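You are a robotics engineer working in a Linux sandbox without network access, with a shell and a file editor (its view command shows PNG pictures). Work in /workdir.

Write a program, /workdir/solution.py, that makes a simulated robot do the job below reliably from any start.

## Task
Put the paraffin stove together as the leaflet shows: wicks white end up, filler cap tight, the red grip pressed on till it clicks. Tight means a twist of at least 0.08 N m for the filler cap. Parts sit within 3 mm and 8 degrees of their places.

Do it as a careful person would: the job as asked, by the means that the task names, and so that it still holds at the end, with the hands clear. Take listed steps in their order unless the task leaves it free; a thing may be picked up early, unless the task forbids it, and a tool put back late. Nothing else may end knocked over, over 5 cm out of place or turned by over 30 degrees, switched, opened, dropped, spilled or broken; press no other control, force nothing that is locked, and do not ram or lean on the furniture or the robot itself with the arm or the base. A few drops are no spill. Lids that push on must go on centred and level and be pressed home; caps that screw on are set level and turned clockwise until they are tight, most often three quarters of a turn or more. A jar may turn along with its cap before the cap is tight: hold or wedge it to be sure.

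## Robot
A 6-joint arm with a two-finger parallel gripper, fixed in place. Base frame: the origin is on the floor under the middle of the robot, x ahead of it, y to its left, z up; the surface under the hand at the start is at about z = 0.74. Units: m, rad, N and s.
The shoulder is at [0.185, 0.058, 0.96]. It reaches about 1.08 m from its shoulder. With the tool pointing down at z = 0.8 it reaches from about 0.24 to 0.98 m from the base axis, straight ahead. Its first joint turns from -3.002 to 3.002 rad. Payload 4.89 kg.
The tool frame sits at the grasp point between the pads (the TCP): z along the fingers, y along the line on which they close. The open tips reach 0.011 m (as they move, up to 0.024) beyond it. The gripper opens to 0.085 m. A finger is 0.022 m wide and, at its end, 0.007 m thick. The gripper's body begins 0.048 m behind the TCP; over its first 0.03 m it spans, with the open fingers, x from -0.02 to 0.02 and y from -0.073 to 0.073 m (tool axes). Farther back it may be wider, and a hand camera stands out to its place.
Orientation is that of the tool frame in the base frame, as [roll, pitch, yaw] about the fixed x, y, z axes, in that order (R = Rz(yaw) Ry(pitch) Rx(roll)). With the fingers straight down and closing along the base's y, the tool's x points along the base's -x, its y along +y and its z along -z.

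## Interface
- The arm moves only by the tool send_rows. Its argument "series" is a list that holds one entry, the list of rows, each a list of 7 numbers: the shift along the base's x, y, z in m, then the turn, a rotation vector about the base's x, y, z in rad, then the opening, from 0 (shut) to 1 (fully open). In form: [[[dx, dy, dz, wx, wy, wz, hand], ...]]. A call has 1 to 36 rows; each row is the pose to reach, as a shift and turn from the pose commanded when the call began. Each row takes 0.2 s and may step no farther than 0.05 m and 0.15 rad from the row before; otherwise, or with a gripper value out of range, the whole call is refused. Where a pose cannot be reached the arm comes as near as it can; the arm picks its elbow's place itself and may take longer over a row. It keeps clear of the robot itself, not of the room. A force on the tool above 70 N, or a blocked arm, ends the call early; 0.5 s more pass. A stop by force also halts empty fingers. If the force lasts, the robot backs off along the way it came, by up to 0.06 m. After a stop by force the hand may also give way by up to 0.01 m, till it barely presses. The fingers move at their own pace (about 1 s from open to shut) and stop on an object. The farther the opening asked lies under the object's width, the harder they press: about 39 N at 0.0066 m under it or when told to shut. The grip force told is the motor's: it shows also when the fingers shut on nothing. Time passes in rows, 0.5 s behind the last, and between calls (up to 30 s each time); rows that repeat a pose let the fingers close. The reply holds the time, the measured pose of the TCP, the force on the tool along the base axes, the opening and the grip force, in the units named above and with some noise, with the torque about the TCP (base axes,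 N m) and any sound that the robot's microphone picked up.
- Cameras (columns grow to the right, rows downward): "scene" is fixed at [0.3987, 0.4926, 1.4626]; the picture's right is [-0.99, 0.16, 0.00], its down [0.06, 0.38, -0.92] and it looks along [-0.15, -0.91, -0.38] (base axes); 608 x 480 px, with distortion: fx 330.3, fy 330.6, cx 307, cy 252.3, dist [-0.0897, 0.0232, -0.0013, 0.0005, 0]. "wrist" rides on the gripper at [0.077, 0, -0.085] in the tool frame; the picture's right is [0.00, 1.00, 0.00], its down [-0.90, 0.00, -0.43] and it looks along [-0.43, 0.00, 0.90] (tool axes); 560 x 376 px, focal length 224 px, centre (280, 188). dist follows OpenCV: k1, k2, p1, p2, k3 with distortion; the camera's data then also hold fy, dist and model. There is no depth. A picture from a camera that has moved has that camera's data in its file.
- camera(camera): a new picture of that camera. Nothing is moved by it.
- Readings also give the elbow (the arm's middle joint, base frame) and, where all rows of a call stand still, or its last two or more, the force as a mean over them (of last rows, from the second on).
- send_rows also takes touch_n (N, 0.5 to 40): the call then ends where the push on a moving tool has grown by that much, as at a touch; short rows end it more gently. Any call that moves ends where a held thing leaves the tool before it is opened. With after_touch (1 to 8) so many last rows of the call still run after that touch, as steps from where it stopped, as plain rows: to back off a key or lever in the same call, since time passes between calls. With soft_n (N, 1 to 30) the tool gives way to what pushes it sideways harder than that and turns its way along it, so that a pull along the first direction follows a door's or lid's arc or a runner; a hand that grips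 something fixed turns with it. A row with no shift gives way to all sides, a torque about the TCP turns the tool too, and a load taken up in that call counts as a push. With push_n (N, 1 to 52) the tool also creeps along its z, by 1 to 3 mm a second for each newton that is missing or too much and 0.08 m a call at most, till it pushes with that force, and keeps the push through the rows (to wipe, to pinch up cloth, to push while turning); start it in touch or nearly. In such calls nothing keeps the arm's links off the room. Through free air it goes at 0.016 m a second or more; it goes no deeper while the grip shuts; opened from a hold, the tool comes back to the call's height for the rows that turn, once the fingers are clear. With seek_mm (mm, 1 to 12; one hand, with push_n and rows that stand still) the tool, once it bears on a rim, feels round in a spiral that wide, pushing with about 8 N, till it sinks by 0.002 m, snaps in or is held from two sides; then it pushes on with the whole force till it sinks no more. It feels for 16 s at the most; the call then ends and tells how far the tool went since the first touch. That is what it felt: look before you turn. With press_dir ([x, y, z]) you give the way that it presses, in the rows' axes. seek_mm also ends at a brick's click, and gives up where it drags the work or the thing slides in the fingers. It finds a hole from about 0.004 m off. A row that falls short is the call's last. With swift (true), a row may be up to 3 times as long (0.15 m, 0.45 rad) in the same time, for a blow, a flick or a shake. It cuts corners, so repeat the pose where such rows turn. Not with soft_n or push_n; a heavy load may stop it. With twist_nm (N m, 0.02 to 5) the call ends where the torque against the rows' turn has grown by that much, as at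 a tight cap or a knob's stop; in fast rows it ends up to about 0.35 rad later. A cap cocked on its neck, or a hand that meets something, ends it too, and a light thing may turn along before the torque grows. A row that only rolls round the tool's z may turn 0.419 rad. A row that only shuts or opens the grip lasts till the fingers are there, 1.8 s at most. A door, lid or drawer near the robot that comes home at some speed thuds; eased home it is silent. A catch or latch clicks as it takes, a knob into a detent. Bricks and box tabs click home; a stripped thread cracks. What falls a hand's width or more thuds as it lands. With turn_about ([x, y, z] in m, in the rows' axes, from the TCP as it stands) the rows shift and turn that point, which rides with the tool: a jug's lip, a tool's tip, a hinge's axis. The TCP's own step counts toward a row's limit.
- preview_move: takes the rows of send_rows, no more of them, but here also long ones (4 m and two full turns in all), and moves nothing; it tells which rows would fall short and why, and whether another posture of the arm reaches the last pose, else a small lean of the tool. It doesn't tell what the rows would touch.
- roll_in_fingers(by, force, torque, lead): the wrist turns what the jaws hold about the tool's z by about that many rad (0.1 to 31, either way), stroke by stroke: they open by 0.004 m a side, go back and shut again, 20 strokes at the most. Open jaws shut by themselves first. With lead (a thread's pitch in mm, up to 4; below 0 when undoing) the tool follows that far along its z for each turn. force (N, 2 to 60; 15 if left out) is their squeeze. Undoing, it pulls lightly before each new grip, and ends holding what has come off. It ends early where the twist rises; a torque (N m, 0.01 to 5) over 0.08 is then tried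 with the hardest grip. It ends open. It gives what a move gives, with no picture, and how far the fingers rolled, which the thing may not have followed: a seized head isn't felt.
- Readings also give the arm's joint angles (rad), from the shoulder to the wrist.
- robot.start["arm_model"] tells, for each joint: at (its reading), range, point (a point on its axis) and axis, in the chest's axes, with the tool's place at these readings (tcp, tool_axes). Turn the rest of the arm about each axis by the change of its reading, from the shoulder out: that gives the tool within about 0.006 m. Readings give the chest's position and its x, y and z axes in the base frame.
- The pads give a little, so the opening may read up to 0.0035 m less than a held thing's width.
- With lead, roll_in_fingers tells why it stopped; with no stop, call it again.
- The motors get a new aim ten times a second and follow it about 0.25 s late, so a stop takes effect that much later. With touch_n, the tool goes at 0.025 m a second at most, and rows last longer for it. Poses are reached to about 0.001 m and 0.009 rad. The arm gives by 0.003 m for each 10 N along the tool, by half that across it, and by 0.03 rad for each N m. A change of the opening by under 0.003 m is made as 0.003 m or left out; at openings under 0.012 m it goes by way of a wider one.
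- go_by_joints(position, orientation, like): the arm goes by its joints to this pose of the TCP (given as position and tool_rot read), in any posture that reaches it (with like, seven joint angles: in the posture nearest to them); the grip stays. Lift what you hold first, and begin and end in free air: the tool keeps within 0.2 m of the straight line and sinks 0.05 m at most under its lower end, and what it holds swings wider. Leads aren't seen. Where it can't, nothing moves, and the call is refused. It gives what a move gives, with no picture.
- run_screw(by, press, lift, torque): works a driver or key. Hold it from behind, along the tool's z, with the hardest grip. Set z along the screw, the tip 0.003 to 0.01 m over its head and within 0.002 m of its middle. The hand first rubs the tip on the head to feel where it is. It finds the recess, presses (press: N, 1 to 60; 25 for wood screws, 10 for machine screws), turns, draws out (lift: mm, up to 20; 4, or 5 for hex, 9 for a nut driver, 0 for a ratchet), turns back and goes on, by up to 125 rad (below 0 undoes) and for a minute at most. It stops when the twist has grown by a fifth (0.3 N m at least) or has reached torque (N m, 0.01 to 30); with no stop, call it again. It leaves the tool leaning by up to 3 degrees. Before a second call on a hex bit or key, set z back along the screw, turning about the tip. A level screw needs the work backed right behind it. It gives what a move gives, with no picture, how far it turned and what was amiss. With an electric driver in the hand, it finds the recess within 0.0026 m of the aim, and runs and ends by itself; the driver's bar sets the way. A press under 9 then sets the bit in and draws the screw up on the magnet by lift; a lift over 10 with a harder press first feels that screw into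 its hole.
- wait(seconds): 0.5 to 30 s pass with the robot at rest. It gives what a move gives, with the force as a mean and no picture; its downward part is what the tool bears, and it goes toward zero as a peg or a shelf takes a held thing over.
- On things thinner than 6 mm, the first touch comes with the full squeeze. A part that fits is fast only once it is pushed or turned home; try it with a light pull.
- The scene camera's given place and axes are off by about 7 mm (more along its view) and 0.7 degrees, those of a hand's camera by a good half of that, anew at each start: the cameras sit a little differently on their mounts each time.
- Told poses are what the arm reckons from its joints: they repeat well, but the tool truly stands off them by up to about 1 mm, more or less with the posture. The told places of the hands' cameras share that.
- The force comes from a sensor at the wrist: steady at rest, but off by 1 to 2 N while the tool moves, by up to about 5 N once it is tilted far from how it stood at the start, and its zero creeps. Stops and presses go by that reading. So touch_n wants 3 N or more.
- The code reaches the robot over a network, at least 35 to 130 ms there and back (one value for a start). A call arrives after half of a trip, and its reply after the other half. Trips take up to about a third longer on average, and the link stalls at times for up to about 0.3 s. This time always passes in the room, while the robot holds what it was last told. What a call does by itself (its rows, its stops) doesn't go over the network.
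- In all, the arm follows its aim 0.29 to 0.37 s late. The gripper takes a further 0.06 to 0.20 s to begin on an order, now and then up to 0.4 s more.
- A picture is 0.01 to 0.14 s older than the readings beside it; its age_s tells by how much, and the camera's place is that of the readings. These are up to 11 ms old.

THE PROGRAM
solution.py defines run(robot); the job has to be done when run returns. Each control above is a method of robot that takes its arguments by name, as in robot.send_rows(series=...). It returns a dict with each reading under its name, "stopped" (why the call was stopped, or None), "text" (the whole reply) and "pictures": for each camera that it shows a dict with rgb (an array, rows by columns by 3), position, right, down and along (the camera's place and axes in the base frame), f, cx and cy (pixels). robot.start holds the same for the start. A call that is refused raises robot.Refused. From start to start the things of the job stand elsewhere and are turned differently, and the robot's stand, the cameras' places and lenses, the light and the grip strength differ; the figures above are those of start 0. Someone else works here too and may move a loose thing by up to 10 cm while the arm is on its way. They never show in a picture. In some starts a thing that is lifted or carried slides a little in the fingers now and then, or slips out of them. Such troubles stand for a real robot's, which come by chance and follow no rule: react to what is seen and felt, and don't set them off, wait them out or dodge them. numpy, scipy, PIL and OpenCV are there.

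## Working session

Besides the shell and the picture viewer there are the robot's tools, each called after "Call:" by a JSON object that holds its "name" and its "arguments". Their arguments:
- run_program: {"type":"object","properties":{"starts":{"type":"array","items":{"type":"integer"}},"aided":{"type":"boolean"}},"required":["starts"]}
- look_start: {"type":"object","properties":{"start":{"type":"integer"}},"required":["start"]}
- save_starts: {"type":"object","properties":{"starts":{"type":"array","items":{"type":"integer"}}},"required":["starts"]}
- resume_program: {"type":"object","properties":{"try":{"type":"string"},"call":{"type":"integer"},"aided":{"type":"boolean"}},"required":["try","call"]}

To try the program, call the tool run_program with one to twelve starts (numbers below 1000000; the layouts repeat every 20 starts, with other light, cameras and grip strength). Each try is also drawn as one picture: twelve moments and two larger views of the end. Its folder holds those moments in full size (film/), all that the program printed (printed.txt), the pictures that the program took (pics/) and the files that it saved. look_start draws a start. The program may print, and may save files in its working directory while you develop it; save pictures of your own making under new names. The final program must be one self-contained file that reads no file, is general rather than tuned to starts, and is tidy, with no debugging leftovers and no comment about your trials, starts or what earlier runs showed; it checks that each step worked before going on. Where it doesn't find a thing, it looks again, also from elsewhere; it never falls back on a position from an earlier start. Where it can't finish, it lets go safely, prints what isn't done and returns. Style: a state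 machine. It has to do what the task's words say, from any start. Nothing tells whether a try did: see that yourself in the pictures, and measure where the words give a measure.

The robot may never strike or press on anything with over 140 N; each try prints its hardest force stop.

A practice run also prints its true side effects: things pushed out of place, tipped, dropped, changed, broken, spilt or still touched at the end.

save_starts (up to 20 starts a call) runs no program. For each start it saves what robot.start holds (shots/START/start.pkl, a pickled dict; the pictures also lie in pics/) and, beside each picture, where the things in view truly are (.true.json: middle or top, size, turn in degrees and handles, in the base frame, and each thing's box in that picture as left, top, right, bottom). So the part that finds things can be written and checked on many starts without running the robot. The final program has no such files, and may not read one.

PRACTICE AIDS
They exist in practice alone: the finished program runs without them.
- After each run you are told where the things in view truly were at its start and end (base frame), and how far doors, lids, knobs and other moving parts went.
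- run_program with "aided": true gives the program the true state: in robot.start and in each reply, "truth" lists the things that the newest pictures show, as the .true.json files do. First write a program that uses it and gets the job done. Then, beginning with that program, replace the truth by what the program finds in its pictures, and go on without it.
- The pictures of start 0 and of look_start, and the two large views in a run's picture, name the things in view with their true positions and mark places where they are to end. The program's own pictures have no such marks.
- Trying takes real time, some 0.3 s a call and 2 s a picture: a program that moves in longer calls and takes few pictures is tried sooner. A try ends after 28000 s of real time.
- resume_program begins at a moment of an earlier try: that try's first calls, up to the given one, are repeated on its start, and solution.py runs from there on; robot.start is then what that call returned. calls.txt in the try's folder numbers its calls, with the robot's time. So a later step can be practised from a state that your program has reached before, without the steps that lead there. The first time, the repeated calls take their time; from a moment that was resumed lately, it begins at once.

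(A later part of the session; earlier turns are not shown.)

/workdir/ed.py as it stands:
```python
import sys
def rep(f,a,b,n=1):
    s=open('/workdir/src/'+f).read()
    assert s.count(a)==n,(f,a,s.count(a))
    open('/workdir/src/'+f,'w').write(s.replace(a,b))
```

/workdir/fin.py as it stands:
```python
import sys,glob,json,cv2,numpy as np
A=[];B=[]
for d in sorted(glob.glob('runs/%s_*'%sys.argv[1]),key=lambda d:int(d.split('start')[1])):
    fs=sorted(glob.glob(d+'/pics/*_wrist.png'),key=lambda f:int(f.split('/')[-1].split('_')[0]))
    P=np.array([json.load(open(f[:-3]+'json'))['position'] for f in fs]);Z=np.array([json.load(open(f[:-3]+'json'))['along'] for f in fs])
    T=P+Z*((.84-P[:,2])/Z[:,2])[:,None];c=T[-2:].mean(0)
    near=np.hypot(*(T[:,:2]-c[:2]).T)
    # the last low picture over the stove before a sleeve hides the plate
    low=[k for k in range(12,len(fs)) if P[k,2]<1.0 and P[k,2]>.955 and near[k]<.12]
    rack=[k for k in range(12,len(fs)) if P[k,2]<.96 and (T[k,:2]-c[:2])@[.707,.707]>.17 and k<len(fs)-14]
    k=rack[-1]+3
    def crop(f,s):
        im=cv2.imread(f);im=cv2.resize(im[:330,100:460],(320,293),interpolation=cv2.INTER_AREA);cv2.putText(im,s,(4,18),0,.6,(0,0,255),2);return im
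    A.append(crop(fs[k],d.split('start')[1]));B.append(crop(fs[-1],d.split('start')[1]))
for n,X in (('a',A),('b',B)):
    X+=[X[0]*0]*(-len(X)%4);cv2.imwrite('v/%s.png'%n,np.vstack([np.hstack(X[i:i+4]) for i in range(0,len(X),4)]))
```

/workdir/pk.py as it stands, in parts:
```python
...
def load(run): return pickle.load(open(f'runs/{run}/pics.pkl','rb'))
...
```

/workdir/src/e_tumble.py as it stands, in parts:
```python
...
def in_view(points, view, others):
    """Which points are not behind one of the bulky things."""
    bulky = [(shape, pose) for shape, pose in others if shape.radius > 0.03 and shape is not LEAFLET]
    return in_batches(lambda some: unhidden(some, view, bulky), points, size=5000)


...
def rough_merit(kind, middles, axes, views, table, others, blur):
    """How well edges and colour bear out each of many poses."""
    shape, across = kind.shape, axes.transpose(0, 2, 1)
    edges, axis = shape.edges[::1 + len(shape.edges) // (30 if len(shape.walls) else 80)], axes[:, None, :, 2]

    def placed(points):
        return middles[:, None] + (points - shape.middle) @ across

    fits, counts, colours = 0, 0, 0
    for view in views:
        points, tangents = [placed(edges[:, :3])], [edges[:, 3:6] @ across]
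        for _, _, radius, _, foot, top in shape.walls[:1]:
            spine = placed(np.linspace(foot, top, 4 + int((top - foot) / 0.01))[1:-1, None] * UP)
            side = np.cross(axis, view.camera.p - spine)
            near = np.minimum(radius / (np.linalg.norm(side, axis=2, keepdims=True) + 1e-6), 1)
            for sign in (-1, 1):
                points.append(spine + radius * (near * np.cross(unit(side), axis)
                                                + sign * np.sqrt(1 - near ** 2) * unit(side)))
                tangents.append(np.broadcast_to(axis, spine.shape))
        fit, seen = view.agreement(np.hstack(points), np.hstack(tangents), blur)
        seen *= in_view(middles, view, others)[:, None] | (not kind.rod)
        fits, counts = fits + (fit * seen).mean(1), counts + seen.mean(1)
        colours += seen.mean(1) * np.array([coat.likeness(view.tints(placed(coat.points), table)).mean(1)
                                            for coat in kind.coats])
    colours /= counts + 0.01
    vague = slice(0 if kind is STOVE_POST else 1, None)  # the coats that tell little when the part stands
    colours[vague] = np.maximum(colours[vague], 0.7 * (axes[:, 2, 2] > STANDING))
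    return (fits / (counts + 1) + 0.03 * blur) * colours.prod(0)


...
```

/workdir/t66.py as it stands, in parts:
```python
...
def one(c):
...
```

```bash
cd /workdir; python3 - <<'EOF'
from ed import rep
rep('e_tumble.py','''        seen *= in_view(middles, view, others)[:, None] | (not kind.rod)
''','''        if shape.radius < 0.02:
            seen *= in_view(middles, view, others)[:, None]
''')
EOF
python3 - <<'EOF'
__name__='x';exec(open('/workdir/t66.py').read())
for a in pickle.load(open('/workdir/h0.pkl','rb')):
    if a[2] in('filler cap','red grip'): print(a,one(a[:2])[4:])
EOF
./build.sh final; awk 'length>120' solution.py | wc -l; diff -r src_b021 src | grep '^[<>]' | grep '^>' | cut -c1-130; grep -nE "open\(|pickle|truth|import " solution.py
```

```text
('015_start82', 7, 'filler cap', 5, 0, 49, 1, 12) (0, 50, 1, 15)
('015_start87', 10, 'red grip', 5, 0, 167, 1, 10) (0, 167, 1, 17)
('025_start30', 7, 'filler cap', 5, 0, 68, 1, 22) (0, 69, 1, 18)
('025_start93', 7, 'filler cap', 5, 0, 60, 1, 14) (0, 58, 1, 16)
2060 solution.py
0
> def fit_held(kind, pose, view, others, doubt, firmness):
>     """Fit a part in the fingers, `doubt` from where it is believed, allowing that it has slid down or swung.
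> 
>     A swing shows poorly, so each radian of it has to be borne out by `firmness` more support.
>     """
>     def merit(fit):
>         return fit.support - firmness * np.linalg.norm(fit.pose.axis - pose.axis)
> 
>                     spans=(3, 2, 1.5)) for guess, _ in picks), key=merit)
>     return slid if merit(slid) > merit(still) + max(0.1, 3 / (still.count + 1)) else still
> def in_view(points, view, others):
>     """Which points are not behind one of the bulky things."""
>     bulky = [(shape, pose) for shape, pose in others if shape.radius > 0.03 and shape is not LEAFLET]
>     return in_batches(lambda some: unhidden(some, view, bulky), points, size=5000)
> 
> 
>     """The free places above the table that show a coat's colour in nearly all the views that reach them."""
>             liked = np.array([sample(like, at) for like, at in zip(maps, pixels)])
>             keep = (seen * liked).sum(0) > 1.2
>             seen[:, keep] *= [in_view(places[keep], view, others) for view in views]
>             votes = (seen * liked).sum(0)
>             against = seen.sum(0) - votes
>             keep &= (against < 0.3 * len(views) + 0.5) & (votes > np.maximum(1.2 * against, 1.2))
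> def rough_merit(kind, middles, axes, views, table, others, blur):
>         if shape.radius < 0.02:
>             seen *= in_view(middles, view, others)[:, None]
>     vague = slice(0 if kind is STOVE_POST else 1, None)  # the coats that tell little when the part stands
>     colours[vague] = np.maximum(colours[vague], 0.7 * (axes[:, 2, 2] > STANDING))
> def leaning_guesses(kind, nests, views, table, level, others, count=4000):
>     """Poses in which a post, which colour doesn't give away then, stands beside one of these holes."""
>     random, poses = np.random.default_rng(len(views)), []
>     for nest in nests if kind is STOVE_POST else ():
>         feet = nest.p + random.uniform(-0.04, 0.04, (count, 3)) * [1, 1, 0]
>         axes = turn(random.normal(0, 0.12, (count, 3)) * [1, 1, 0])
>         poses += bred(kind, feet + axes @ kind.shape.middle, axes, views, table, level, others, random)[:6]
>     return poses
> 
> 
>         merits = in_batches(lambda *poses: rough_merit(kind, *poses, views, table, others, blur), middles, axes)
>         order = np.argsort(-merits)
> def search_fallen(kind, views, table, centre, span, others, nests, hints, bar):
>     `nests` are poses in holes that it may have dropped into, `hints` are further poses to try, and `bar`
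>     is the support that counts neither for a fit nor against it.
>     near = [nest for nest in nests if flat(nest.p - centre) < min(span, 0.1)]
>     fits = ranked([*tumbled_guesses(kind, blinded, table, centre, span, others),
>                    *leaning_guesses(kind, near, blinded, table, level, others), *hints])
>         self.strictness = 1.0  # the share of the usual support that pictures of it have to give
>         faint = 0.8 if part.kind in (STOVE_POST, HEAT_SHIELD) else 1
>         return fit if fit.support > support * min(faint, part.strictness) and colour > 0.3 else None
>         """Look over the next stretch of the table for the part, however it may lie.
> 
>         If it shows nowhere, the pictures may be too soft: it is looked for once more, asking less of them.
>         """
>         if not self.areas and part.strictness == 1:
>             part.strictness = 0.8
>             return self.lose(bench.stove.p, bench.seat(part))
>         fits = search_fallen(part.kind, views, self.table, centre, 0.35, bench.things(), bench.nests(part), [],
>                              0.45 * part.strictness)
>                                  [clue], 0.55 * part.strictness)
>             if not fits or fits[0].support < 0.6 * part.strictness or fits[0].merit < 10:
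>     def sight(self, jolted):
>         """See how the part lies in the fingers and where its seat is, and set the one over the other.
> 
>         The pot ring swings easily, other parts hardly unless they were `jolted`.
>         """
>         doubt, firmness = 0 if self.plan.family.usual else 0.001, 0 if jolted or kind is POT_RING else 0.7
>         fit = fit_held(kind, tool @ self.hold, view, bench.things(part), doubt, firmness)
>         self.sight(jolted=False)
>         drop = self.above_seat() - self.part.kind.entry - 0.007
>             touched = self.arm.feel(-UP * drop, 5)
>             if touched:
>             self.sight(jolted=touched)
>                 self.sight(jolted=True)
>         """One picture will do to see the part in its seat, except for a rod that was held from the side."""
>         askew = part.kind.rod and not self.plan.family.usual
>         fit = None if askew else self.confirm(part, part.pose, [self.look()], SEATED, 0.55)
2:from functools import lru_cache
4:import cv2
5:import numpy as np
6:from scipy.ndimage import binary_dilation
7:from scipy.spatial.transform import Rotation
```

Call:
{"name": "run_program", "arguments": {"starts": [124,125,126,127,128,129,130,131,132,133,134,135]}}

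```text
start 124: the program ran to its end; ended at 656 s after 306 calls; force stops 0; side effects: none; picture: runs/026_start124/film.png
truly, at the start (base frame, m): stove wick middle [0.677, -0.076, 0.77], turned -135.0 degrees; stove wick middle [0.655, -0.097, 0.77], turned -135.0 degrees; stove wick middle [0.634, -0.118, 0.77], turned -135.0 degrees; stove wick middle [0.613, -0.139, 0.77], turned -135.0 degrees; stove wick middle [0.653, -0.052, 0.77], turned -135.0 degrees; stove wick middle [0.631, -0.073, 0.77], turned -135.0 degrees; stove wick middle [0.61, -0.094, 0.77], turned -135.0 degrees; stove wick middle [0.589, -0.115, 0.77], turned -135.0 degrees; small pierced sleeve middle [0.375, -0.482, 0.777], turned -142.0 degrees; large pierced sleeve middle [0.316, -0.738, 0.78], turned -139.0 degrees; heat shield middle [0.462, -0.635, 0.789], turned -134.0 degrees; flame spreader middle [0.238, -0.456, 0.753], turned -77.0 degrees; stove post middle [0.781, -0.017, 0.816], turned -135.0 degrees; stove post middle [0.806, -0.043, 0.816], turned -135.0 degrees; stove post middle [0.832, -0.068, 0.816], turned -135.0 degrees; pot ring middle [0.84, -0.28, 0.75], turned -135.0 degrees
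truly, at the end (base frame, m): stove wick middle [0.572, -0.413, 0.824], turned -165.0 degrees; stove wick middle [0.538, -0.33, 0.824], turned -165.0 degrees; stove wick middle [0.572, -0.33, 0.824], turned 165.0 degrees; small pierced sleeve middle [0.555, -0.372, 0.867], turned -111.0 degrees; large pierced sleeve middle [0.555, -0.372, 0.87], turned -108.0 degrees; heat shield middle [0.556, -0.371, 0.879], turned -119.0 degrees; flame spreader middle [0.555, -0.372, 0.911], turned -33.0 degrees; stove post middle [0.456, -0.398, 0.871], turned -120.0 degrees; stove post middle [0.582, -0.272, 0.871], turned 135.0 degrees; stove post middle [0.628, -0.444, 0.871], turned -169.0 degrees; pot ring middle [0.562, -0.38, 0.945], turned -135.0 degrees; filler cap middle [0.52, -0.504, 0.805], turned -73.0 degrees; lever grip middle [0.46, -0.276, 0.82], turned -13.0 degrees; stove tank middle [0.54, -0.368, 0.788], turned -135.0 degrees
The stove is put together.

start 125: the program ran to its end; ended at 678 s after 310 calls; force stops 0; side effects: none; picture: runs/026_start125/film.png
truly, at the start (base frame, m): stove wick middle [0.712, -0.323, 0.77], turned -135.0 degrees; stove wick middle [0.691, -0.344, 0.77], turned -135.0 degrees; stove wick middle [0.67, -0.366, 0.77], turned -135.0 degrees; stove wick middle [0.648, -0.387, 0.77], turned -135.0 degrees; stove wick middle [0.688, -0.299, 0.77], turned -135.0 degrees; stove wick middle [0.667, -0.32, 0.77], turned -135.0 degrees; stove wick middle [0.646, -0.342, 0.77], turned -135.0 degrees; stove wick middle [0.624, -0.363, 0.77], turned -135.0 degrees; small pierced sleeve middle [0.414, -0.739, 0.777], turned -157.0 degrees; large pierced sleeve middle [0.318, -0.969, 0.78], turned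 114.0 degrees; heat shield middle [0.488, -0.883, 0.789], turned -137.0 degrees; flame spreader middle [0.247, -0.825, 0.753], turned 125.0 degrees; stove post middle [0.816, -0.264, 0.816], turned -135.0 degrees; stove post middle [0.841, -0.29, 0.816], turned -135.0 degrees; stove post middle [0.867, -0.315, 0.816], turned -135.0 degrees; pot ring middle [0.836, -0.498, 0.75], turned -149.0 degrees
truly, at the end (base frame, m): stove wick middle [0.608, -0.66, 0.824], turned -150.0 degrees; stove wick middle [0.609, -0.578, 0.824], turned 150.0 degrees; small pierced sleeve middle [0.591, -0.619, 0.867], turned -143.0 degrees; large pierced sleeve middle [0.591, -0.619, 0.87], turned 145.0 degrees; heat shield middle [0.591, -0.619, 0.879], turned -61.0 degrees; flame spreader middle [0.591, -0.619, 0.911], turned 155.0 degrees; stove post middle [0.492, -0.645, 0.871], turned -104.0 degrees; stove post middle [0.618, -0.52, 0.871], turned 135.0 degrees; pot ring middle [0.598, -0.626, 0.945], turned -135.0 degrees; filler cap middle [0.555, -0.751, 0.805], turned -144.0 degrees; lever grip middle [0.496, -0.523, 0.82], turned 125.0 degrees; stove tank middle [0.576, -0.616, 0.788], turned -135.0 degrees
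The stove is put together.

start 126: the program ran to its end; ended at 671 s after 320 calls; force stops 0; side effects: none; picture: runs/026_start126/film.png
truly, at the start (base frame, m): stove wick middle [0.818, -0.146, 0.77], turned -135.0 degrees; stove wick middle [0.797, -0.168, 0.77], turned -135.0 degrees; stove wick middle [0.776, -0.189, 0.77], turned -135.0 degrees; stove wick middle [0.754, -0.21, 0.77], turned -135.0 degrees; stove wick middle [0.794, -0.122, 0.77], turned -135.0 degrees; stove wick middle [0.773, -0.144, 0.77], turned -135.0 degrees; stove wick middle [0.752, -0.165, 0.77], turned -135.0 degrees; stove wick middle [0.73, -0.186, 0.77], turned -135.0 degrees; small pierced sleeve middle [0.495, -0.527, 0.777], turned 40.0 degrees; large pierced sleeve middle [0.352, -0.78, 0.78], turned 46.0 degrees; heat shield middle [0.588, -0.691, 0.789], turned -138.0 degrees; flame spreader middle [0.352, -0.608, 0.753], turned 144.0 degrees; stove post middle [0.922, -0.088, 0.816], turned -135.0 degrees; stove post middle [0.948, -0.113, 0.816], turned -135.0 degrees; stove post middle [0.973, -0.139, 0.816], turned -135.0 degrees; pot ring middle [0.89, -0.264, 0.75], turned -128.0 degrees
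truly, at the end (base frame, m): stove wick middle [0.714, -0.401, 0.824], turned 165.0 degrees; small pierced sleeve middle [0.696, -0.442, 0.867], turned 54.0 degrees; large pierced sleeve middle [0.697, -0.443, 0.87], turned 75.0 degrees; heat shield middle [0.697, -0.443, 0.879], turned -123.0 degrees; flame spreader middle [0.697, -0.442, 0.911], turned 159.0 degrees; stove post middle [0.597, -0.468, 0.871], turned -120.0 degrees; stove post middle [0.723, -0.343, 0.871], turned 135.0 degrees; pot ring middle [0.704, -0.449, 0.945], turned -135.0 degrees; filler cap middle [0.661, -0.574, 0.805], turned -64.0 degrees; lever grip middle [0.601, -0.347, 0.82], turned -33.0 degrees; stove tank middle [0.681, -0.439, 0.788], turned -135.0 degrees; stove leaflet middle [0.866, -0.701, 0.873], turned -135.0 degrees
The stove is put together.

start 127: the program ran to its end; ended at 679 s after 320 calls; force stops 0; side effects: none; picture: runs/026_start127/film.png
truly, at the start (base frame, m): stove wick middle [0.677, -0.217, 0.77], turned -135.0 degrees; stove wick middle [0.655, -0.238, 0.77], turned -135.0 degrees; stove wick middle [0.634, -0.26, 0.77], turned -135.0 degrees; stove wick middle [0.613, -0.281, 0.77], turned -135.0 degrees; stove wick middle [0.653, -0.193, 0.77], turned -135.0 degrees; stove wick middle [0.631, -0.214, 0.77], turned -135.0 degrees; stove wick middle [0.61, -0.235, 0.77], turned -135.0 degrees; stove wick middle [0.589, -0.257, 0.77], turned -135.0 degrees; small pierced sleeve middle [0.402, -0.685, 0.777], turned -125.0 degrees; large pierced sleeve middle [0.176, -0.778, 0.78], turned -40.0 degrees; heat shield middle [0.464, -0.898, 0.789], turned -155.0 degrees; flame spreader middle [0.24, -0.651, 0.753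], turned -141.0 degrees; stove post middle [0.781, -0.158, 0.816], turned -135.0 degrees; stove post middle [0.806, -0.184, 0.816], turned -135.0 degrees; stove post middle [0.832, -0.209, 0.816], turned -135.0 degrees; pot ring middle [0.773, -0.351, 0.75], turned -130.0 degrees
truly, at the end (base frame, m): stove wick middle [0.538, -0.472, 0.824], turned -165.0 degrees; stove wick middle [0.572, -0.471, 0.824], turned 150.0 degrees; small pierced sleeve middle [0.555, -0.513, 0.867], turned -111.0 degrees; large pierced sleeve middle [0.555, -0.513, 0.87], turned -11.0 degrees; heat shield middle [0.556, -0.513, 0.879], turned -171.0 degrees; flame spreader middle [0.556, -0.513, 0.911], turned -110.0 degrees; stove post middle [0.456, -0.539, 0.871], turned -105.0 degrees; stove post middle [0.582, -0.413, 0.871], turned 135.0 degrees; pot ring middle [0.563, -0.52, 0.945], turned -135.0 degrees; filler cap middle [0.52, -0.645, 0.805], turned -88.0 degrees; lever grip middle [0.46, -0.417, 0.82], turned -98.0 degrees; stove tank middle [0.54, -0.51, 0.788], turned -135.0 degrees
The stove is put together.

start 128: the program ran to its end; ended at 784 s after 348 calls; force stops 0; side effects: none; picture: runs/026_start128/film.png
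truly, at the start (base frame, m): stove wick middle [0.712, -0.253, 0.77], turned -135.0 degrees; stove wick middle [0.691, -0.274, 0.77], turned -135.0 degrees; stove wick middle [0.67, -0.295, 0.77], turned -135.0 degrees; stove wick middle [0.648, -0.316, 0.77], turned -135.0 degrees; stove wick middle [0.688, -0.229, 0.77], turned -135.0 degrees; stove wick middle [0.667, -0.25, 0.77], turned -135.0 degrees; stove wick middle [0.646, -0.271, 0.77], turned -135.0 degrees; stove wick middle [0.624, -0.292, 0.77], turned -135.0 degrees; small pierced sleeve middle [0.199, -0.773, 0.777], turned 167.0 degrees; large pierced sleeve middle [0.312, -0.966, 0.78], turned 20.0 degrees; heat shield middle [0.498, -0.803, 0.789], turned -134.0 degrees; flame spreader middle [0.301, -0.667, 0.753], turned -117.0 degrees; stove post middle [0.816, -0.194, 0.816], turned -135.0 degrees; stove post middle [0.841, -0.219, 0.816], turned -135.0 degrees; stove post middle [0.867, -0.245, 0.816], turned -135.0 degrees; pot ring middle [0.834, -0.403, 0.75], turned -140.0 degrees
truly, at the end (base frame, m): stove wick middle [0.608, -0.507, 0.824], turned 150.0 degrees; small pierced sleeve middle [0.591, -0.549, 0.867], turned -163.0 degrees; large pierced sleeve middle [0.59, -0.549, 0.87], turned 49.0 degrees; heat shield middle [0.591, -0.548, 0.879], turned -103.0 degrees; flame spreader middle [0.591, -0.548, 0.911], turned -87.0 degrees; stove post middle [0.491, -0.575, 0.871], turned -105.0 degrees; stove post middle [0.617, -0.449, 0.871], turned 135.0 degrees; pot ring middle [0.597, -0.556, 0.945], turned -135.0 degrees; filler cap middle [0.555, -0.68, 0.805], turned 163.0 degrees; lever grip middle [0.495, -0.453, 0.82], turned -102.0 degrees; stove tank middle [0.575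, -0.545, 0.788], turned -135.0 degrees
carry: stopped in row 4: the held thing left the tool; the commanded pose is now the measured one
The stove is put together.

start 129: the program ran to its end; ended at 791 s after 345 calls; force stops 0; side effects: none; picture: runs/026_start129/film.png
truly, at the start (base frame, m): stove wick middle [0.641, -0.182, 0.77], turned -135.0 degrees; stove wick middle [0.62, -0.203, 0.77], turned -135.0 degrees; stove wick middle [0.599, -0.224, 0.77], turned -135.0 degrees; stove wick middle [0.578, -0.245, 0.77], turned -135.0 degrees; stove wick middle [0.617, -0.158, 0.77], turned -135.0 degrees; stove wick middle [0.596, -0.179, 0.77], turned -135.0 degrees; stove wick middle [0.575, -0.2, 0.77], turned -135.0 degrees; stove wick middle [0.554, -0.221, 0.77], turned -135.0 degrees; small pierced sleeve middle [0.332, -0.614, 0.777], turned 18.0 degrees; large pierced sleeve middle [0.253, -0.832, 0.78], turned -128.0 degrees; heat shield middle [0.429, -0.727, 0.789], turned -131.0 degrees; flame spreader middle [0.24, -0.532, 0.753], turned 14.0 degrees; stove post middle [0.745, -0.123, 0.816], turned -135.0 degrees; stove post middle [0.771, -0.148, 0.816], turned -135.0 degrees; stove post middle [0.796, -0.174, 0.816], turned -135.0 degrees; pot ring middle [0.736, -0.344, 0.75], turned -127.0 degrees
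truly, at the end (base frame, m): stove wick middle [0.537, -0.519, 0.824], turned -165.0 degrees; stove wick middle [0.478, -0.461, 0.824], turned 165.0 degrees; stove wick middle [0.537, -0.436, 0.824], turned 150.0 degrees; stove wick middle [0.562, -0.495, 0.824], turned 150.0 degrees; small pierced sleeve middle [0.52, -0.478, 0.867], turned 33.0 degrees; large pierced sleeve middle [0.52, -0.478, 0.87], turned -83.0 degrees; heat shield middle [0.521, -0.478, 0.879], turned -115.0 degrees; flame spreader middle [0.52, -0.479, 0.911], turned 44.0 degrees; stove post middle [0.42, -0.504, 0.871], turned -105.0 degrees; stove post middle [0.547, -0.378, 0.871], turned 135.0 degrees; stove post middle [0.593, -0.55, 0.871], turned -165.0 degrees; pot ring middle [0.527, -0.485, 0.945], turned -135.0 degrees; filler cap middle [0.485, -0.61, 0.805], turned 38.0 degrees; lever grip middle [0.424, -0.382, 0.82], turned -70.0 degrees; stove tank middle [0.504, -0.475, 0.788], turned -135.0 degrees
carry: stopped in row 5: the held thing left the tool; the commanded pose is now the measured one
The stove is put together.

start 130: the program ran to its end; ended at 671 s after 312 calls; force stops 0; side effects: none; picture: runs/026_start130/film.png
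truly, at the start (base frame, m): stove wick middle [0.712, -0.111, 0.77], turned -135.0 degrees; stove wick middle [0.691, -0.132, 0.77], turned -135.0 degrees; stove wick middle [0.67, -0.153, 0.77], turned -135.0 degrees; stove wick middle [0.648, -0.175, 0.77], turned -135.0 degrees; stove wick middle [0.688, -0.087, 0.77], turned -135.0 degrees; stove wick middle [0.667, -0.108, 0.77], turned -135.0 degrees; stove wick middle [0.646, -0.129, 0.77], turned -135.0 degrees; stove wick middle [0.624, -0.151, 0.77], turned -135.0 degrees; small pierced sleeve middle [0.695, -0.554, 0.777], turned 116.0 degrees; large pierced sleeve middle [0.23, -0.667, 0.78], turned 35.0 degrees; heat shield middle [0.482, -0.666, 0.789], turned -135.0 degrees; flame spreader middle [0.293, -0.462, 0.753], turned -168.0 degrees; stove post middle [0.816, -0.052, 0.816], turned -135.0 degrees; stove post middle [0.841, -0.078, 0.816], turned -135.0 degrees; stove post middle [0.867, -0.103, 0.816], turned -135.0 degrees; pot ring middle [0.859, -0.315, 0.75], turned -50.0 degrees
truly, at the end (base frame, m): stove wick middle [0.608, -0.365, 0.824], turned 165.0 degrees; small pierced sleeve middle [0.59, -0.408, 0.867], turned 131.0 degrees; large pierced sleeve middle [0.591, -0.407, 0.87], turned 80.0 degrees; heat shield middle [0.59, -0.407, 0.879], turned -119.0 degrees; flame spreader middle [0.591, -0.408, 0.911], turned -153.0 degrees; stove post middle [0.491, -0.433, 0.871], turned -109.0 degrees; stove post middle [0.617, -0.308, 0.871], turned 135.0 degrees; pot ring middle [0.594, -0.397, 0.945], turned -15.0 degrees; lever grip middle [0.495, -0.311, 0.82], turned -163.0 degrees; stove tank middle [0.575, -0.404, 0.788], turned -135.0 degrees
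The stove is put together.

start 131: the program ran to its end; ended at 657 s after 296 calls; force stops 0; side effects: none; picture: runs/026_start131/film.png
truly, at the start (base frame, m): stove wick middle [0.783, -0.111, 0.77], turned -135.0 degrees; stove wick middle [0.762, -0.132, 0.77], turned -135.0 degrees; stove wick middle [0.74, -0.153, 0.77], turned -135.0 degrees; stove wick middle [0.719, -0.175, 0.77], turned -135.0 degrees; stove wick middle [0.759, -0.087, 0.77], turned -135.0 degrees; stove wick middle [0.738, -0.108, 0.77], turned -135.0 degrees; stove wick middle [0.716, -0.129, 0.77], turned -135.0 degrees; stove wick middle [0.695, -0.151, 0.77], turned -135.0 degrees; small pierced sleeve middle [0.527, -0.561, 0.777], turned -131.0 degrees; large pierced sleeve middle [0.255, -0.712, 0.78], turned 135.0 degrees; heat shield middle [0.597, -0.74, 0.789], turned -133.0 degrees; flame spreader middle [0.422, -0.507, 0.753], turned 127.0 degrees; stove post middle [0.887, -0.052, 0.816], turned -135.0 degrees; stove post middle [0.912, -0.078, 0.816], turned -135.0 degrees; stove post middle [0.938, -0.103, 0.816], turned -135.0 degrees; pot ring middle [0.899, -0.285, 0.75], turned -123.0 degrees
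truly, at the end (base frame, m): stove wick middle [0.678, -0.365, 0.824], turned 165.0 degrees; small pierced sleeve middle [0.661, -0.407, 0.867], turned -116.0 degrees; large pierced sleeve middle [0.66, -0.407, 0.87], turned 180.0 degrees; heat shield middle [0.661, -0.406, 0.879], turned -103.0 degrees; flame spreader middle [0.661, -0.406, 0.911], turned 157.0 degrees; stove post middle [0.561, -0.433, 0.871], turned -120.0 degrees; stove post middle [0.688, -0.307, 0.871], turned 135.0 degrees; pot ring middle [0.669, -0.414, 0.945], turned -135.0 degrees; lever grip middle [0.566, -0.311, 0.82], turned -123.0 degrees; stove tank middle [0.646, -0.404, 0.788], turned -135.0 degrees
The stove is put together.

start 132: the program ran to its end; ended at 722 s after 334 calls; force stops 0; side effects: none; picture: runs/026_start132/film.png
truly, at the start (base frame, m): stove wick middle [0.818, -0.147, 0.77], turned -135.0 degrees; stove wick middle [0.797, -0.168, 0.77], turned -135.0 degrees; stove wick middle [0.776, -0.189, 0.77], turned -135.0 degrees; stove wick middle [0.754, -0.21, 0.77], turned -135.0 degrees; stove wick middle [0.794, -0.122, 0.77], turned -135.0 degrees; stove wick middle [0.773, -0.144, 0.77], turned -135.0 degrees; stove wick middle [0.752, -0.165, 0.77], turned -135.0 degrees; stove wick middle [0.73, -0.186, 0.77], turned -135.0 degrees; small pierced sleeve middle [0.448, -0.463, 0.777], turned 125.0 degrees; large pierced sleeve middle [0.37, -0.78, 0.78], turned -56.0 degrees; heat shield middle [0.599, -0.691, 0.789], turned -126.0 degrees; flame spreader middle [0.408, -0.587, 0.753], turned -153.0 degrees; stove post middle [0.922, -0.088, 0.816], turned -135.0 degrees; stove post middle [0.947, -0.113, 0.816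], turned -135.0 degrees; stove post middle [0.973, -0.139, 0.816], turned -135.0 degrees; pot ring middle [0.95, -0.333, 0.75], turned -146.0 degrees
truly, at the end (base frame, m): stove wick middle [0.714, -0.401, 0.824], turned 165.0 degrees; small pierced sleeve middle [0.696, -0.442, 0.867], turned 140.0 degrees; large pierced sleeve middle [0.697, -0.443, 0.87], turned -11.0 degrees; heat shield middle [0.697, -0.442, 0.879], turned -111.0 degrees; flame spreader middle [0.697, -0.442, 0.911], turned -123.0 degrees; stove post middle [0.597, -0.469, 0.871], turned -120.0 degrees; stove post middle [0.723, -0.343, 0.871], turned 135.0 degrees; pot ring middle [0.703, -0.45, 0.945], turned -135.0 degrees; filler cap middle [0.661, -0.575, 0.805], turned 136.0 degrees; lever grip middle [0.601, -0.347, 0.82], turned -158.0 degrees; stove tank middle [0.681, -0.439, 0.788], turned -135.0 degrees
the filler cap is not where it was
The stove is put together.

start 133: the program ran to its end; ended at 677 s after 300 calls; force stops 0; side effects: none; picture: runs/026_start133/film.png
truly, at the start (base frame, m): stove wick middle [0.712, -0.252, 0.77], turned -135.0 degrees; stove wick middle [0.691, -0.274, 0.77], turned -135.0 degrees; stove wick middle [0.67, -0.295, 0.77], turned -135.0 degrees; stove wick middle [0.648, -0.316, 0.77], turned -135.0 degrees; stove wick middle [0.688, -0.228, 0.77], turned -135.0 degrees; stove wick middle [0.667, -0.25, 0.77], turned -135.0 degrees; stove wick middle [0.646, -0.271, 0.77], turned -135.0 degrees; stove wick middle [0.624, -0.292, 0.77], turned -135.0 degrees; small pierced sleeve middle [0.42, -0.645, 0.777], turned -142.0 degrees; large pierced sleeve middle [0.217, -0.846, 0.78], turned 24.0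 degrees; heat shield middle [0.487, -0.81, 0.789], turned -132.0 degrees; flame spreader middle [0.273, -0.66, 0.753], turned -121.0 degrees; stove post middle [0.816, -0.194, 0.816], turned -135.0 degrees; stove post middle [0.841, -0.219, 0.816], turned -135.0 degrees; stove post middle [0.867, -0.245, 0.816], turned -135.0 degrees; pot ring middle [0.814, -0.416, 0.75], turned -145.0 degrees
truly, at the end (base frame, m): stove wick middle [0.608, -0.507, 0.824], turned 150.0 degrees; small pierced sleeve middle [0.591, -0.548, 0.867], turned -127.0 degrees; large pierced sleeve middle [0.591, -0.548, 0.87], turned 53.0 degrees; heat shield middle [0.591, -0.548, 0.879], turned -116.0 degrees; flame spreader middle [0.59, -0.548, 0.911], turned -91.0 degrees; stove post middle [0.491, -0.574, 0.871], turned -109.0 degrees; stove post middle [0.617, -0.449, 0.871], turned 135.0 degrees; pot ring middle [0.598, -0.555, 0.945], turned -135.0 degrees; filler cap middle [0.555, -0.68, 0.805], turned 74.0 degrees; lever grip middle [0.495, -0.452, 0.82], turned 89.0 degrees; stove tank middle [0.575, -0.545, 0.788], turned -135.0 degrees
the red grip is not where it was
The stove is put together.

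start 134: the program ran to its end; ended at 709 s after 316 calls; force stops 0; side effects: none; picture: runs/026_start134/film.png
truly, at the start (base frame, m): stove wick middle [0.641, -0.252, 0.77], turned -135.0 degrees; stove wick middle [0.62, -0.274, 0.77], turned -135.0 degrees; stove wick middle [0.599, -0.295, 0.77], turned -135.0 degrees; stove wick middle [0.578, -0.316, 0.77], turned -135.0 degrees; stove wick middle [0.617, -0.228, 0.77], turned -135.0 degrees; stove wick middle [0.596, -0.25, 0.77], turned -135.0 degrees; stove wick middle [0.575, -0.271, 0.77], turned -135.0 degrees; stove wick middle [0.554, -0.292, 0.77], turned -135.0 degrees; small pierced sleeve middle [0.319, -0.612, 0.777], turned -141.0 degrees; large pierced sleeve middle [0.253, -0.947, 0.78], turned 58.0 degrees; heat shield middle [0.409, -0.817, 0.789], turned -136.0 degrees; flame spreader middle [0.207, -0.679, 0.753], turned -123.0 degrees; stove post middle [0.745, -0.194, 0.816], turned -135.0 degrees; stove post middle [0.771, -0.219, 0.816], turned -135.0 degrees; stove post middle [0.796, -0.245, 0.816], turned -135.0 degrees; pot ring middle [0.796, -0.452, 0.75], turned 133.0 degrees
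truly, at the end (base frame, m): stove wick middle [0.537, -0.507, 0.824], turned 150.0 degrees; small pierced sleeve middle [0.52, -0.548, 0.867], turned -126.0 degrees; large pierced sleeve middle [0.519, -0.548, 0.87], turned 44.0 degrees; heat shield middle [0.519, -0.548, 0.879], turned -122.0 degrees; flame spreader middle [0.52, -0.548, 0.911], turned -108.0 degrees; stove post middle [0.42, -0.575, 0.871], turned -105.0 degrees; stove post middle [0.546, -0.449, 0.871], turned 135.0 degrees; pot ring middle [0.509, -0.551, 0.945], turned 105.0 degrees; filler cap middle [0.484, -0.68, 0.805], turned -155.0 degrees; lever grip middle [0.424, -0.453, 0.82], turned -136.0 degrees; stove tank middle [0.504, -0.545, 0.788], turned -135.0 degrees
The stove is put together.

start 135: the program ran to its end; ended at 684 s after 316 calls; force stops 0; side effects: none; picture: runs/026_start135/film.png
truly, at the start (base frame, m): stove wick middle [0.712, -0.111, 0.77], turned -135.0 degrees; stove wick middle [0.691, -0.132, 0.77], turned -135.0 degrees; stove wick middle [0.67, -0.153, 0.77], turned -135.0 degrees; stove wick middle [0.648, -0.175, 0.77], turned -135.0 degrees; stove wick middle [0.688, -0.087, 0.77], turned -135.0 degrees; stove wick middle [0.667, -0.108, 0.77], turned -135.0 degrees; stove wick middle [0.646, -0.129, 0.77], turned -135.0 degrees; stove wick middle [0.624, -0.151, 0.77], turned -135.0 degrees; small pierced sleeve middle [0.439, -0.548, 0.777], turned 117.0 degrees; large pierced sleeve middle [0.295, -0.763, 0.78], turned -87.0 degrees; heat shield middle [0.535, -0.72, 0.789], turned -139.0 degrees; flame spreader middle [0.245, -0.593, 0.753], turned 116.0 degrees; stove post middle [0.816, -0.052, 0.816],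 turned -135.0 degrees; stove post middle [0.841, -0.078, 0.816], turned -135.0 degrees; stove post middle [0.867, -0.103, 0.816], turned -135.0 degrees; pot ring middle [0.787, -0.25, 0.75], turned -130.0 degrees
truly, at the end (base frame, m): stove wick middle [0.608, -0.365, 0.824], turned 165.0 degrees; stove wick middle [0.632, -0.424, 0.824], turned 165.0 degrees; small pierced sleeve middle [0.591, -0.407, 0.867], turned 147.0 degrees; large pierced sleeve middle [0.591, -0.407, 0.87], turned -42.0 degrees; heat shield middle [0.591, -0.407, 0.879], turned -124.0 degrees; flame spreader middle [0.591, -0.407, 0.911], turned 161.0 degrees; stove post middle [0.491, -0.433, 0.871], turned -120.0 degrees; stove post middle [0.617, -0.307, 0.871], turned 135.0 degrees; stove post middle [0.664, -0.479, 0.871], turned -165.0 degrees; pot ring middle [0.597, -0.414, 0.945], turned -135.0 degrees; filler cap middle [0.555, -0.539, 0.805], turned 148.0 degrees; lever grip middle [0.495, -0.311, 0.82], turned 6.0 degrees; stove tank middle [0.575, -0.404, 0.788], turned -135.0 degrees
the red grip is not where it was
The stove is put together.
```

```bash
cd /workdir; md5sum solution.py; cat src/[a-z]_*.py | md5sum; rm -rf src_b026; cp -r src src_b026; python3 fin.py 026; ls runs/026_start128; grep -il "rose to the torque" runs/026_*/calls.txt | wc -l; head -c 600 runs/026_start128/calls.txt; grep -h "roll_in" runs/026_start130/calls.txt | cut -c1-200
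```

```text
75909a46ada73b1831dc0b52fe3624bb  solution.py
75909a46ada73b1831dc0b52fe3624bb  -
calls.txt
film
film.png
pics
printed.txt
solution.py
0
1 0.0 s camera
2 6.8 s send_rows
3 6.8 s camera
4 12.2 s send_rows
5 12.2 s camera
6 18.2 s send_rows
7 21.0 s send_rows
8 21.1 s camera
9 25.9 s send_rows
10 26.0 s camera
11 27.3 s send_rows
12 30.3 s send_rows
13 32.1 s send_rows
14 36.2 s send_rows
15 36.3 s camera
16 42.6 s send_rows
17 42.6 s camera
18 60.7 s send_rows
19 60.7 s camera
20 62.2 s send_rows
21 63.9 s send_rows
22 65.1 s send_rows
23 66.4 s send_rows
24 70.2 s send_rows
25 70.2 s camera
26 71.4 s send_rows
27 72.4 s send_rows
28 73.5 s send_rows
29 74.5 s send_rows
30 77.8 s send_rows
31 109.5 s roll_in_fingers
32 147.1 s r29 107.3 s roll_in_fingers
30 146.1 s roll_in_fingers
```

View /workdir/v/a.png

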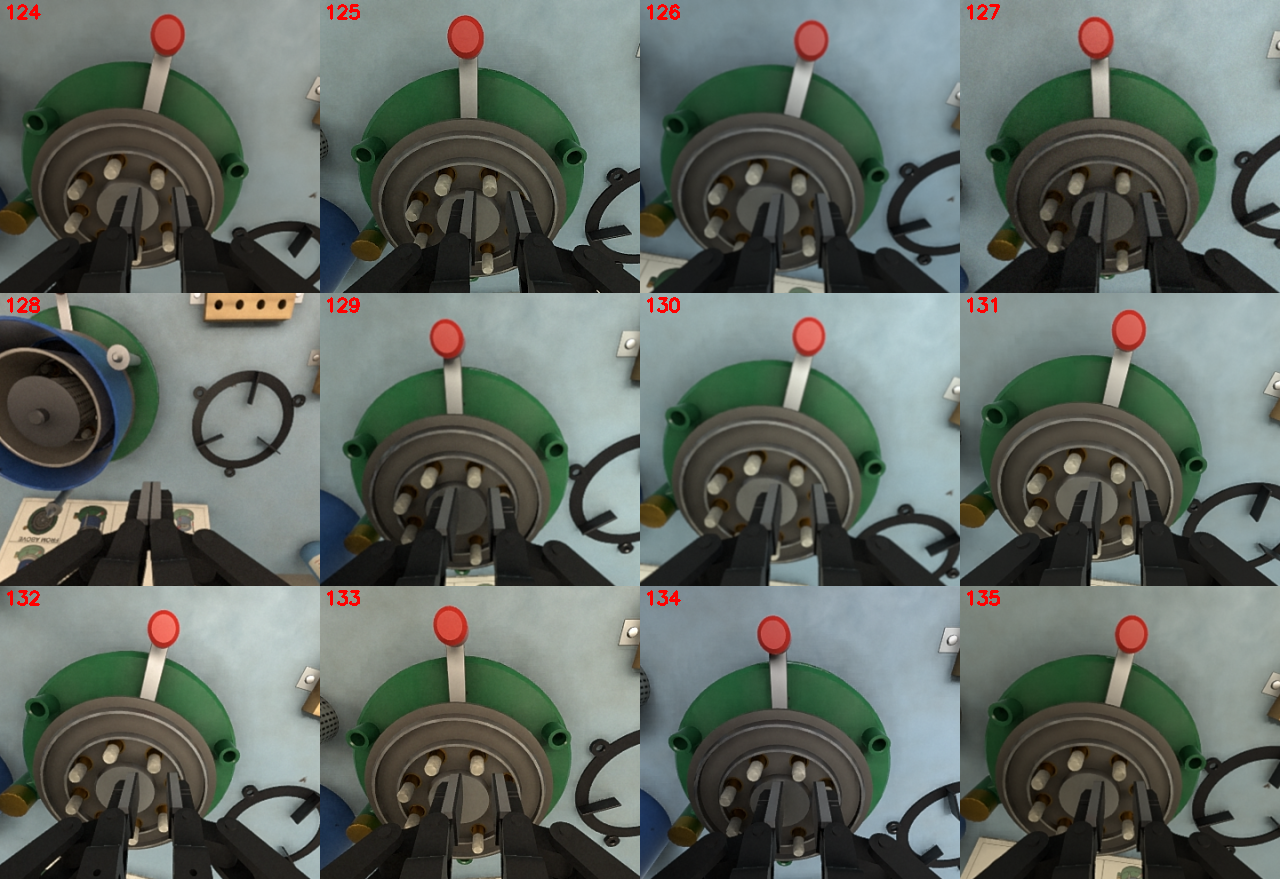

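View /workdir/v/b.png

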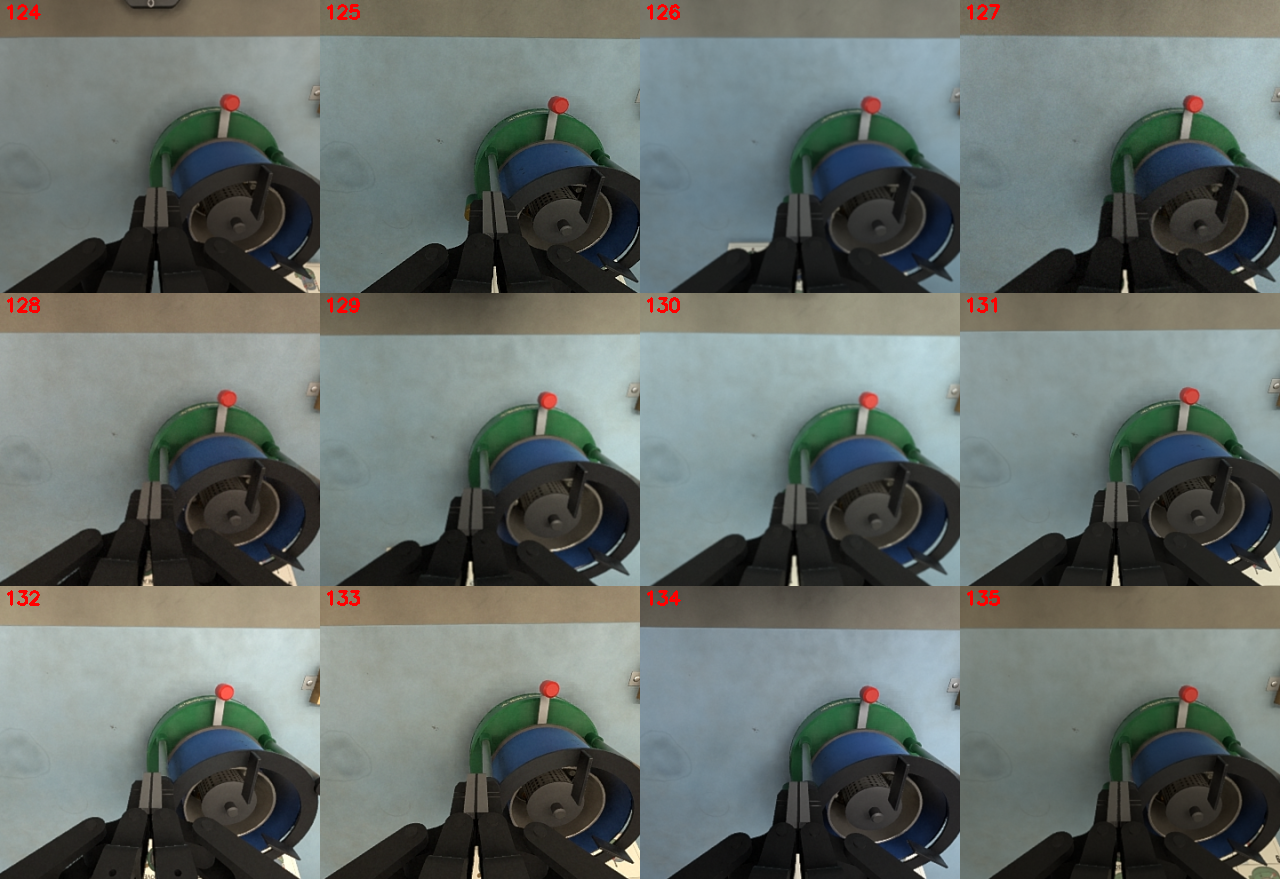

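```bash
cd /workdir && md5sum solution.py && wc -l solution.py && cat mp.py && ls -d */026_start128 026_start128 2>/dev/null; find . -maxdepth 3 -type d -name '026_start128'
```

```text
75909a46ada73b1831dc0b52fe3624bb  solution.py
2060 solution.py
import sys,glob,cv2,numpy as np
d='runs/'+sys.argv[1];fs=sorted(glob.glob(d+'/pics/*_wrist.png'),key=lambda f:int(f.split('/')[-1].split('_')[0]));X=[]
for k in map(int,sys.argv[2].split(',')):
    im=cv2.resize(cv2.imread(fs[k]),(448,301),interpolation=cv2.INTER_AREA);cv2.putText(im,str(k),(4,18),0,.6,(0,0,255),2);X.append(im)
X+=[X[0]*0]*(-len(X)%3);cv2.imwrite('v/a.png',np.vstack([np.hstack(X[i:i+3]) for i in range(0,len(X),3)]))
runs/026_start128
./runs/026_start128
```

```bash
cd /workdir && D=$(find . -maxdepth 3 -type d -name '026_start128' | head -1) && cat $D/printed.txt | head -80 && ls $D/pics | grep png | tr '\n' ' ' && grep -n -i camera $D/calls.txt | head -80
```

```text
carry: stopped in row 4: the held thing left the tool; the commanded pose is now the measured one
The stove is put together.
000_scene.png 000_wrist.png 001_scene.png 004_wrist.png 007_wrist.png 011_wrist.png 014_wrist.png 020_wrist.png 023_wrist.png 026_wrist.png 033_wrist.png 046_wrist.png 048_wrist.png 055_wrist.png 069_wrist.png 071_wrist.png 078_wrist.png 080_wrist.png 086_wrist.png 088_wrist.png 096_wrist.png 098_wrist.png 104_wrist.png 106_wrist.png 113_wrist.png 119_wrist.png 123_wrist.png 126_wrist.png 132_wrist.png 138_wrist.png 143_wrist.png 146_wrist.png 152_wrist.png 154_wrist.png 159_wrist.png 161_wrist.png 168_wrist.png 170_wrist.png 175_wrist.png 177_wrist.png 184_wrist.png 188_wrist.png 196_wrist.png 198_wrist.png 204_wrist.png 208_wrist.png 215_wrist.png 217_wrist.png 224_wrist.png 226_wrist.png 230_wrist.png 232_wrist.png 239_wrist.png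 246_wrist.png 248_wrist.png 255_wrist.png 258_wrist.png 266_wrist.png 268_wrist.png 274_wrist.png 278_wrist.png 286_wrist.png 288_wrist.png 294_wrist.png 297_wrist.png 301_wrist.png 303_wrist.png 309_wrist.png 313_wrist.png 319_wrist.png 321_wrist.png 327_wrist.png 333_wrist.png 340_wrist.png 342_wrist.png 351_wrist.png 353_wrist.png 356_wrist.png 358_wrist.png 361_wrist.png 364_wrist.png 366_wrist.png 368_wrist.png 370_wrist.png 372_wrist.png 375_wrist.png 381_wrist.png 385_wrist.png 387_wrist.png 389_wrist.png 1:1 0.0 s camera
3:3 6.8 s camera
5:5 12.2 s camera
8:8 21.1 s camera
10:10 26.0 s camera
15:15 36.3 s camera
17:17 42.6 s camera
19:19 60.7 s camera
25:25 70.2 s camera
34:34 148.8 s camera
36:36 152.5 s camera
42:42 163.2 s camera
53:53 183.2 s camera
55:55 187.2 s camera
61:61 197.9 s camera
63:63 200.1 s camera
68:68 208.8 s camera
70:70 212.7 s camera
77:77 225.0 s camera
79:79 228.1 s camera
84:84 236.6 s camera
86:86 241.0 s camera
92:92 252.2 s camera
97:97 258.5 s camera
101:101 266.2 s camera
103:103 270.9 s camera
109:109 282.4 s camera
114:114 288.7 s camera
119:119 297.4 s camera
121:121 301.8 s camera
127:127 312.7 s camera
129:129 315.8 s camera
133:133 323.7 s camera
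135:135 328.1 s camera
141:141 339.0 s camera
143:143 342.1 s camera
148:148 350.8 s camera
150:150 355.3 s camera
156:156 366.5 s camera
160:160 371.7 s camera
167:167 382.2 s camera
169:169 386.3 s camera
175:175 397.1 s camera
178:178 401.3 s camera
185:185 411.9 s camera
187:187 417.8 s camera
193:193 430.4 s camera
195:195 433.4 s camera
199:199 439.1 s camera
201:201 443.8 s camera
207:207 454.8 s camera
214:214 464.9 s camera
216:216 470.0 s camera
222:222 482.7 s camera
225:225 489.5 s camera
232:232 498.4 s camera
234:234 503.0 s camera
240:240 513.8 s camera
244:244 521.9 s camera
251:251 531.2 s camera
253:253 536.6 s camera
259:259 550.4 s camera
261:261 558.1 s camera
265:265 565.2 s camera
267:267 570.1 s camera
273:273 583.5 s camera
276:276 592.2 s camera
282:282 601.2 s camera
284:284 605.9 s camera
290:290 619.4 s camera
295:295 630.3 s camera
302:302 640.4 s camera
304:304 645.5 s camera
313:313 659.3 s camera
315:315 662.1 s camera
317:317 666.1 s camera
319:319 670.8 s camera
322:322 678.8 s camera
324:324 708.1 s camera
326:326 711.1 s camera
```

```bash
cd /workdir && python3 mp.py 026_start128 10,11,12,13,14,15,16,17,18,19,20,21
```

```text
(no output)
```

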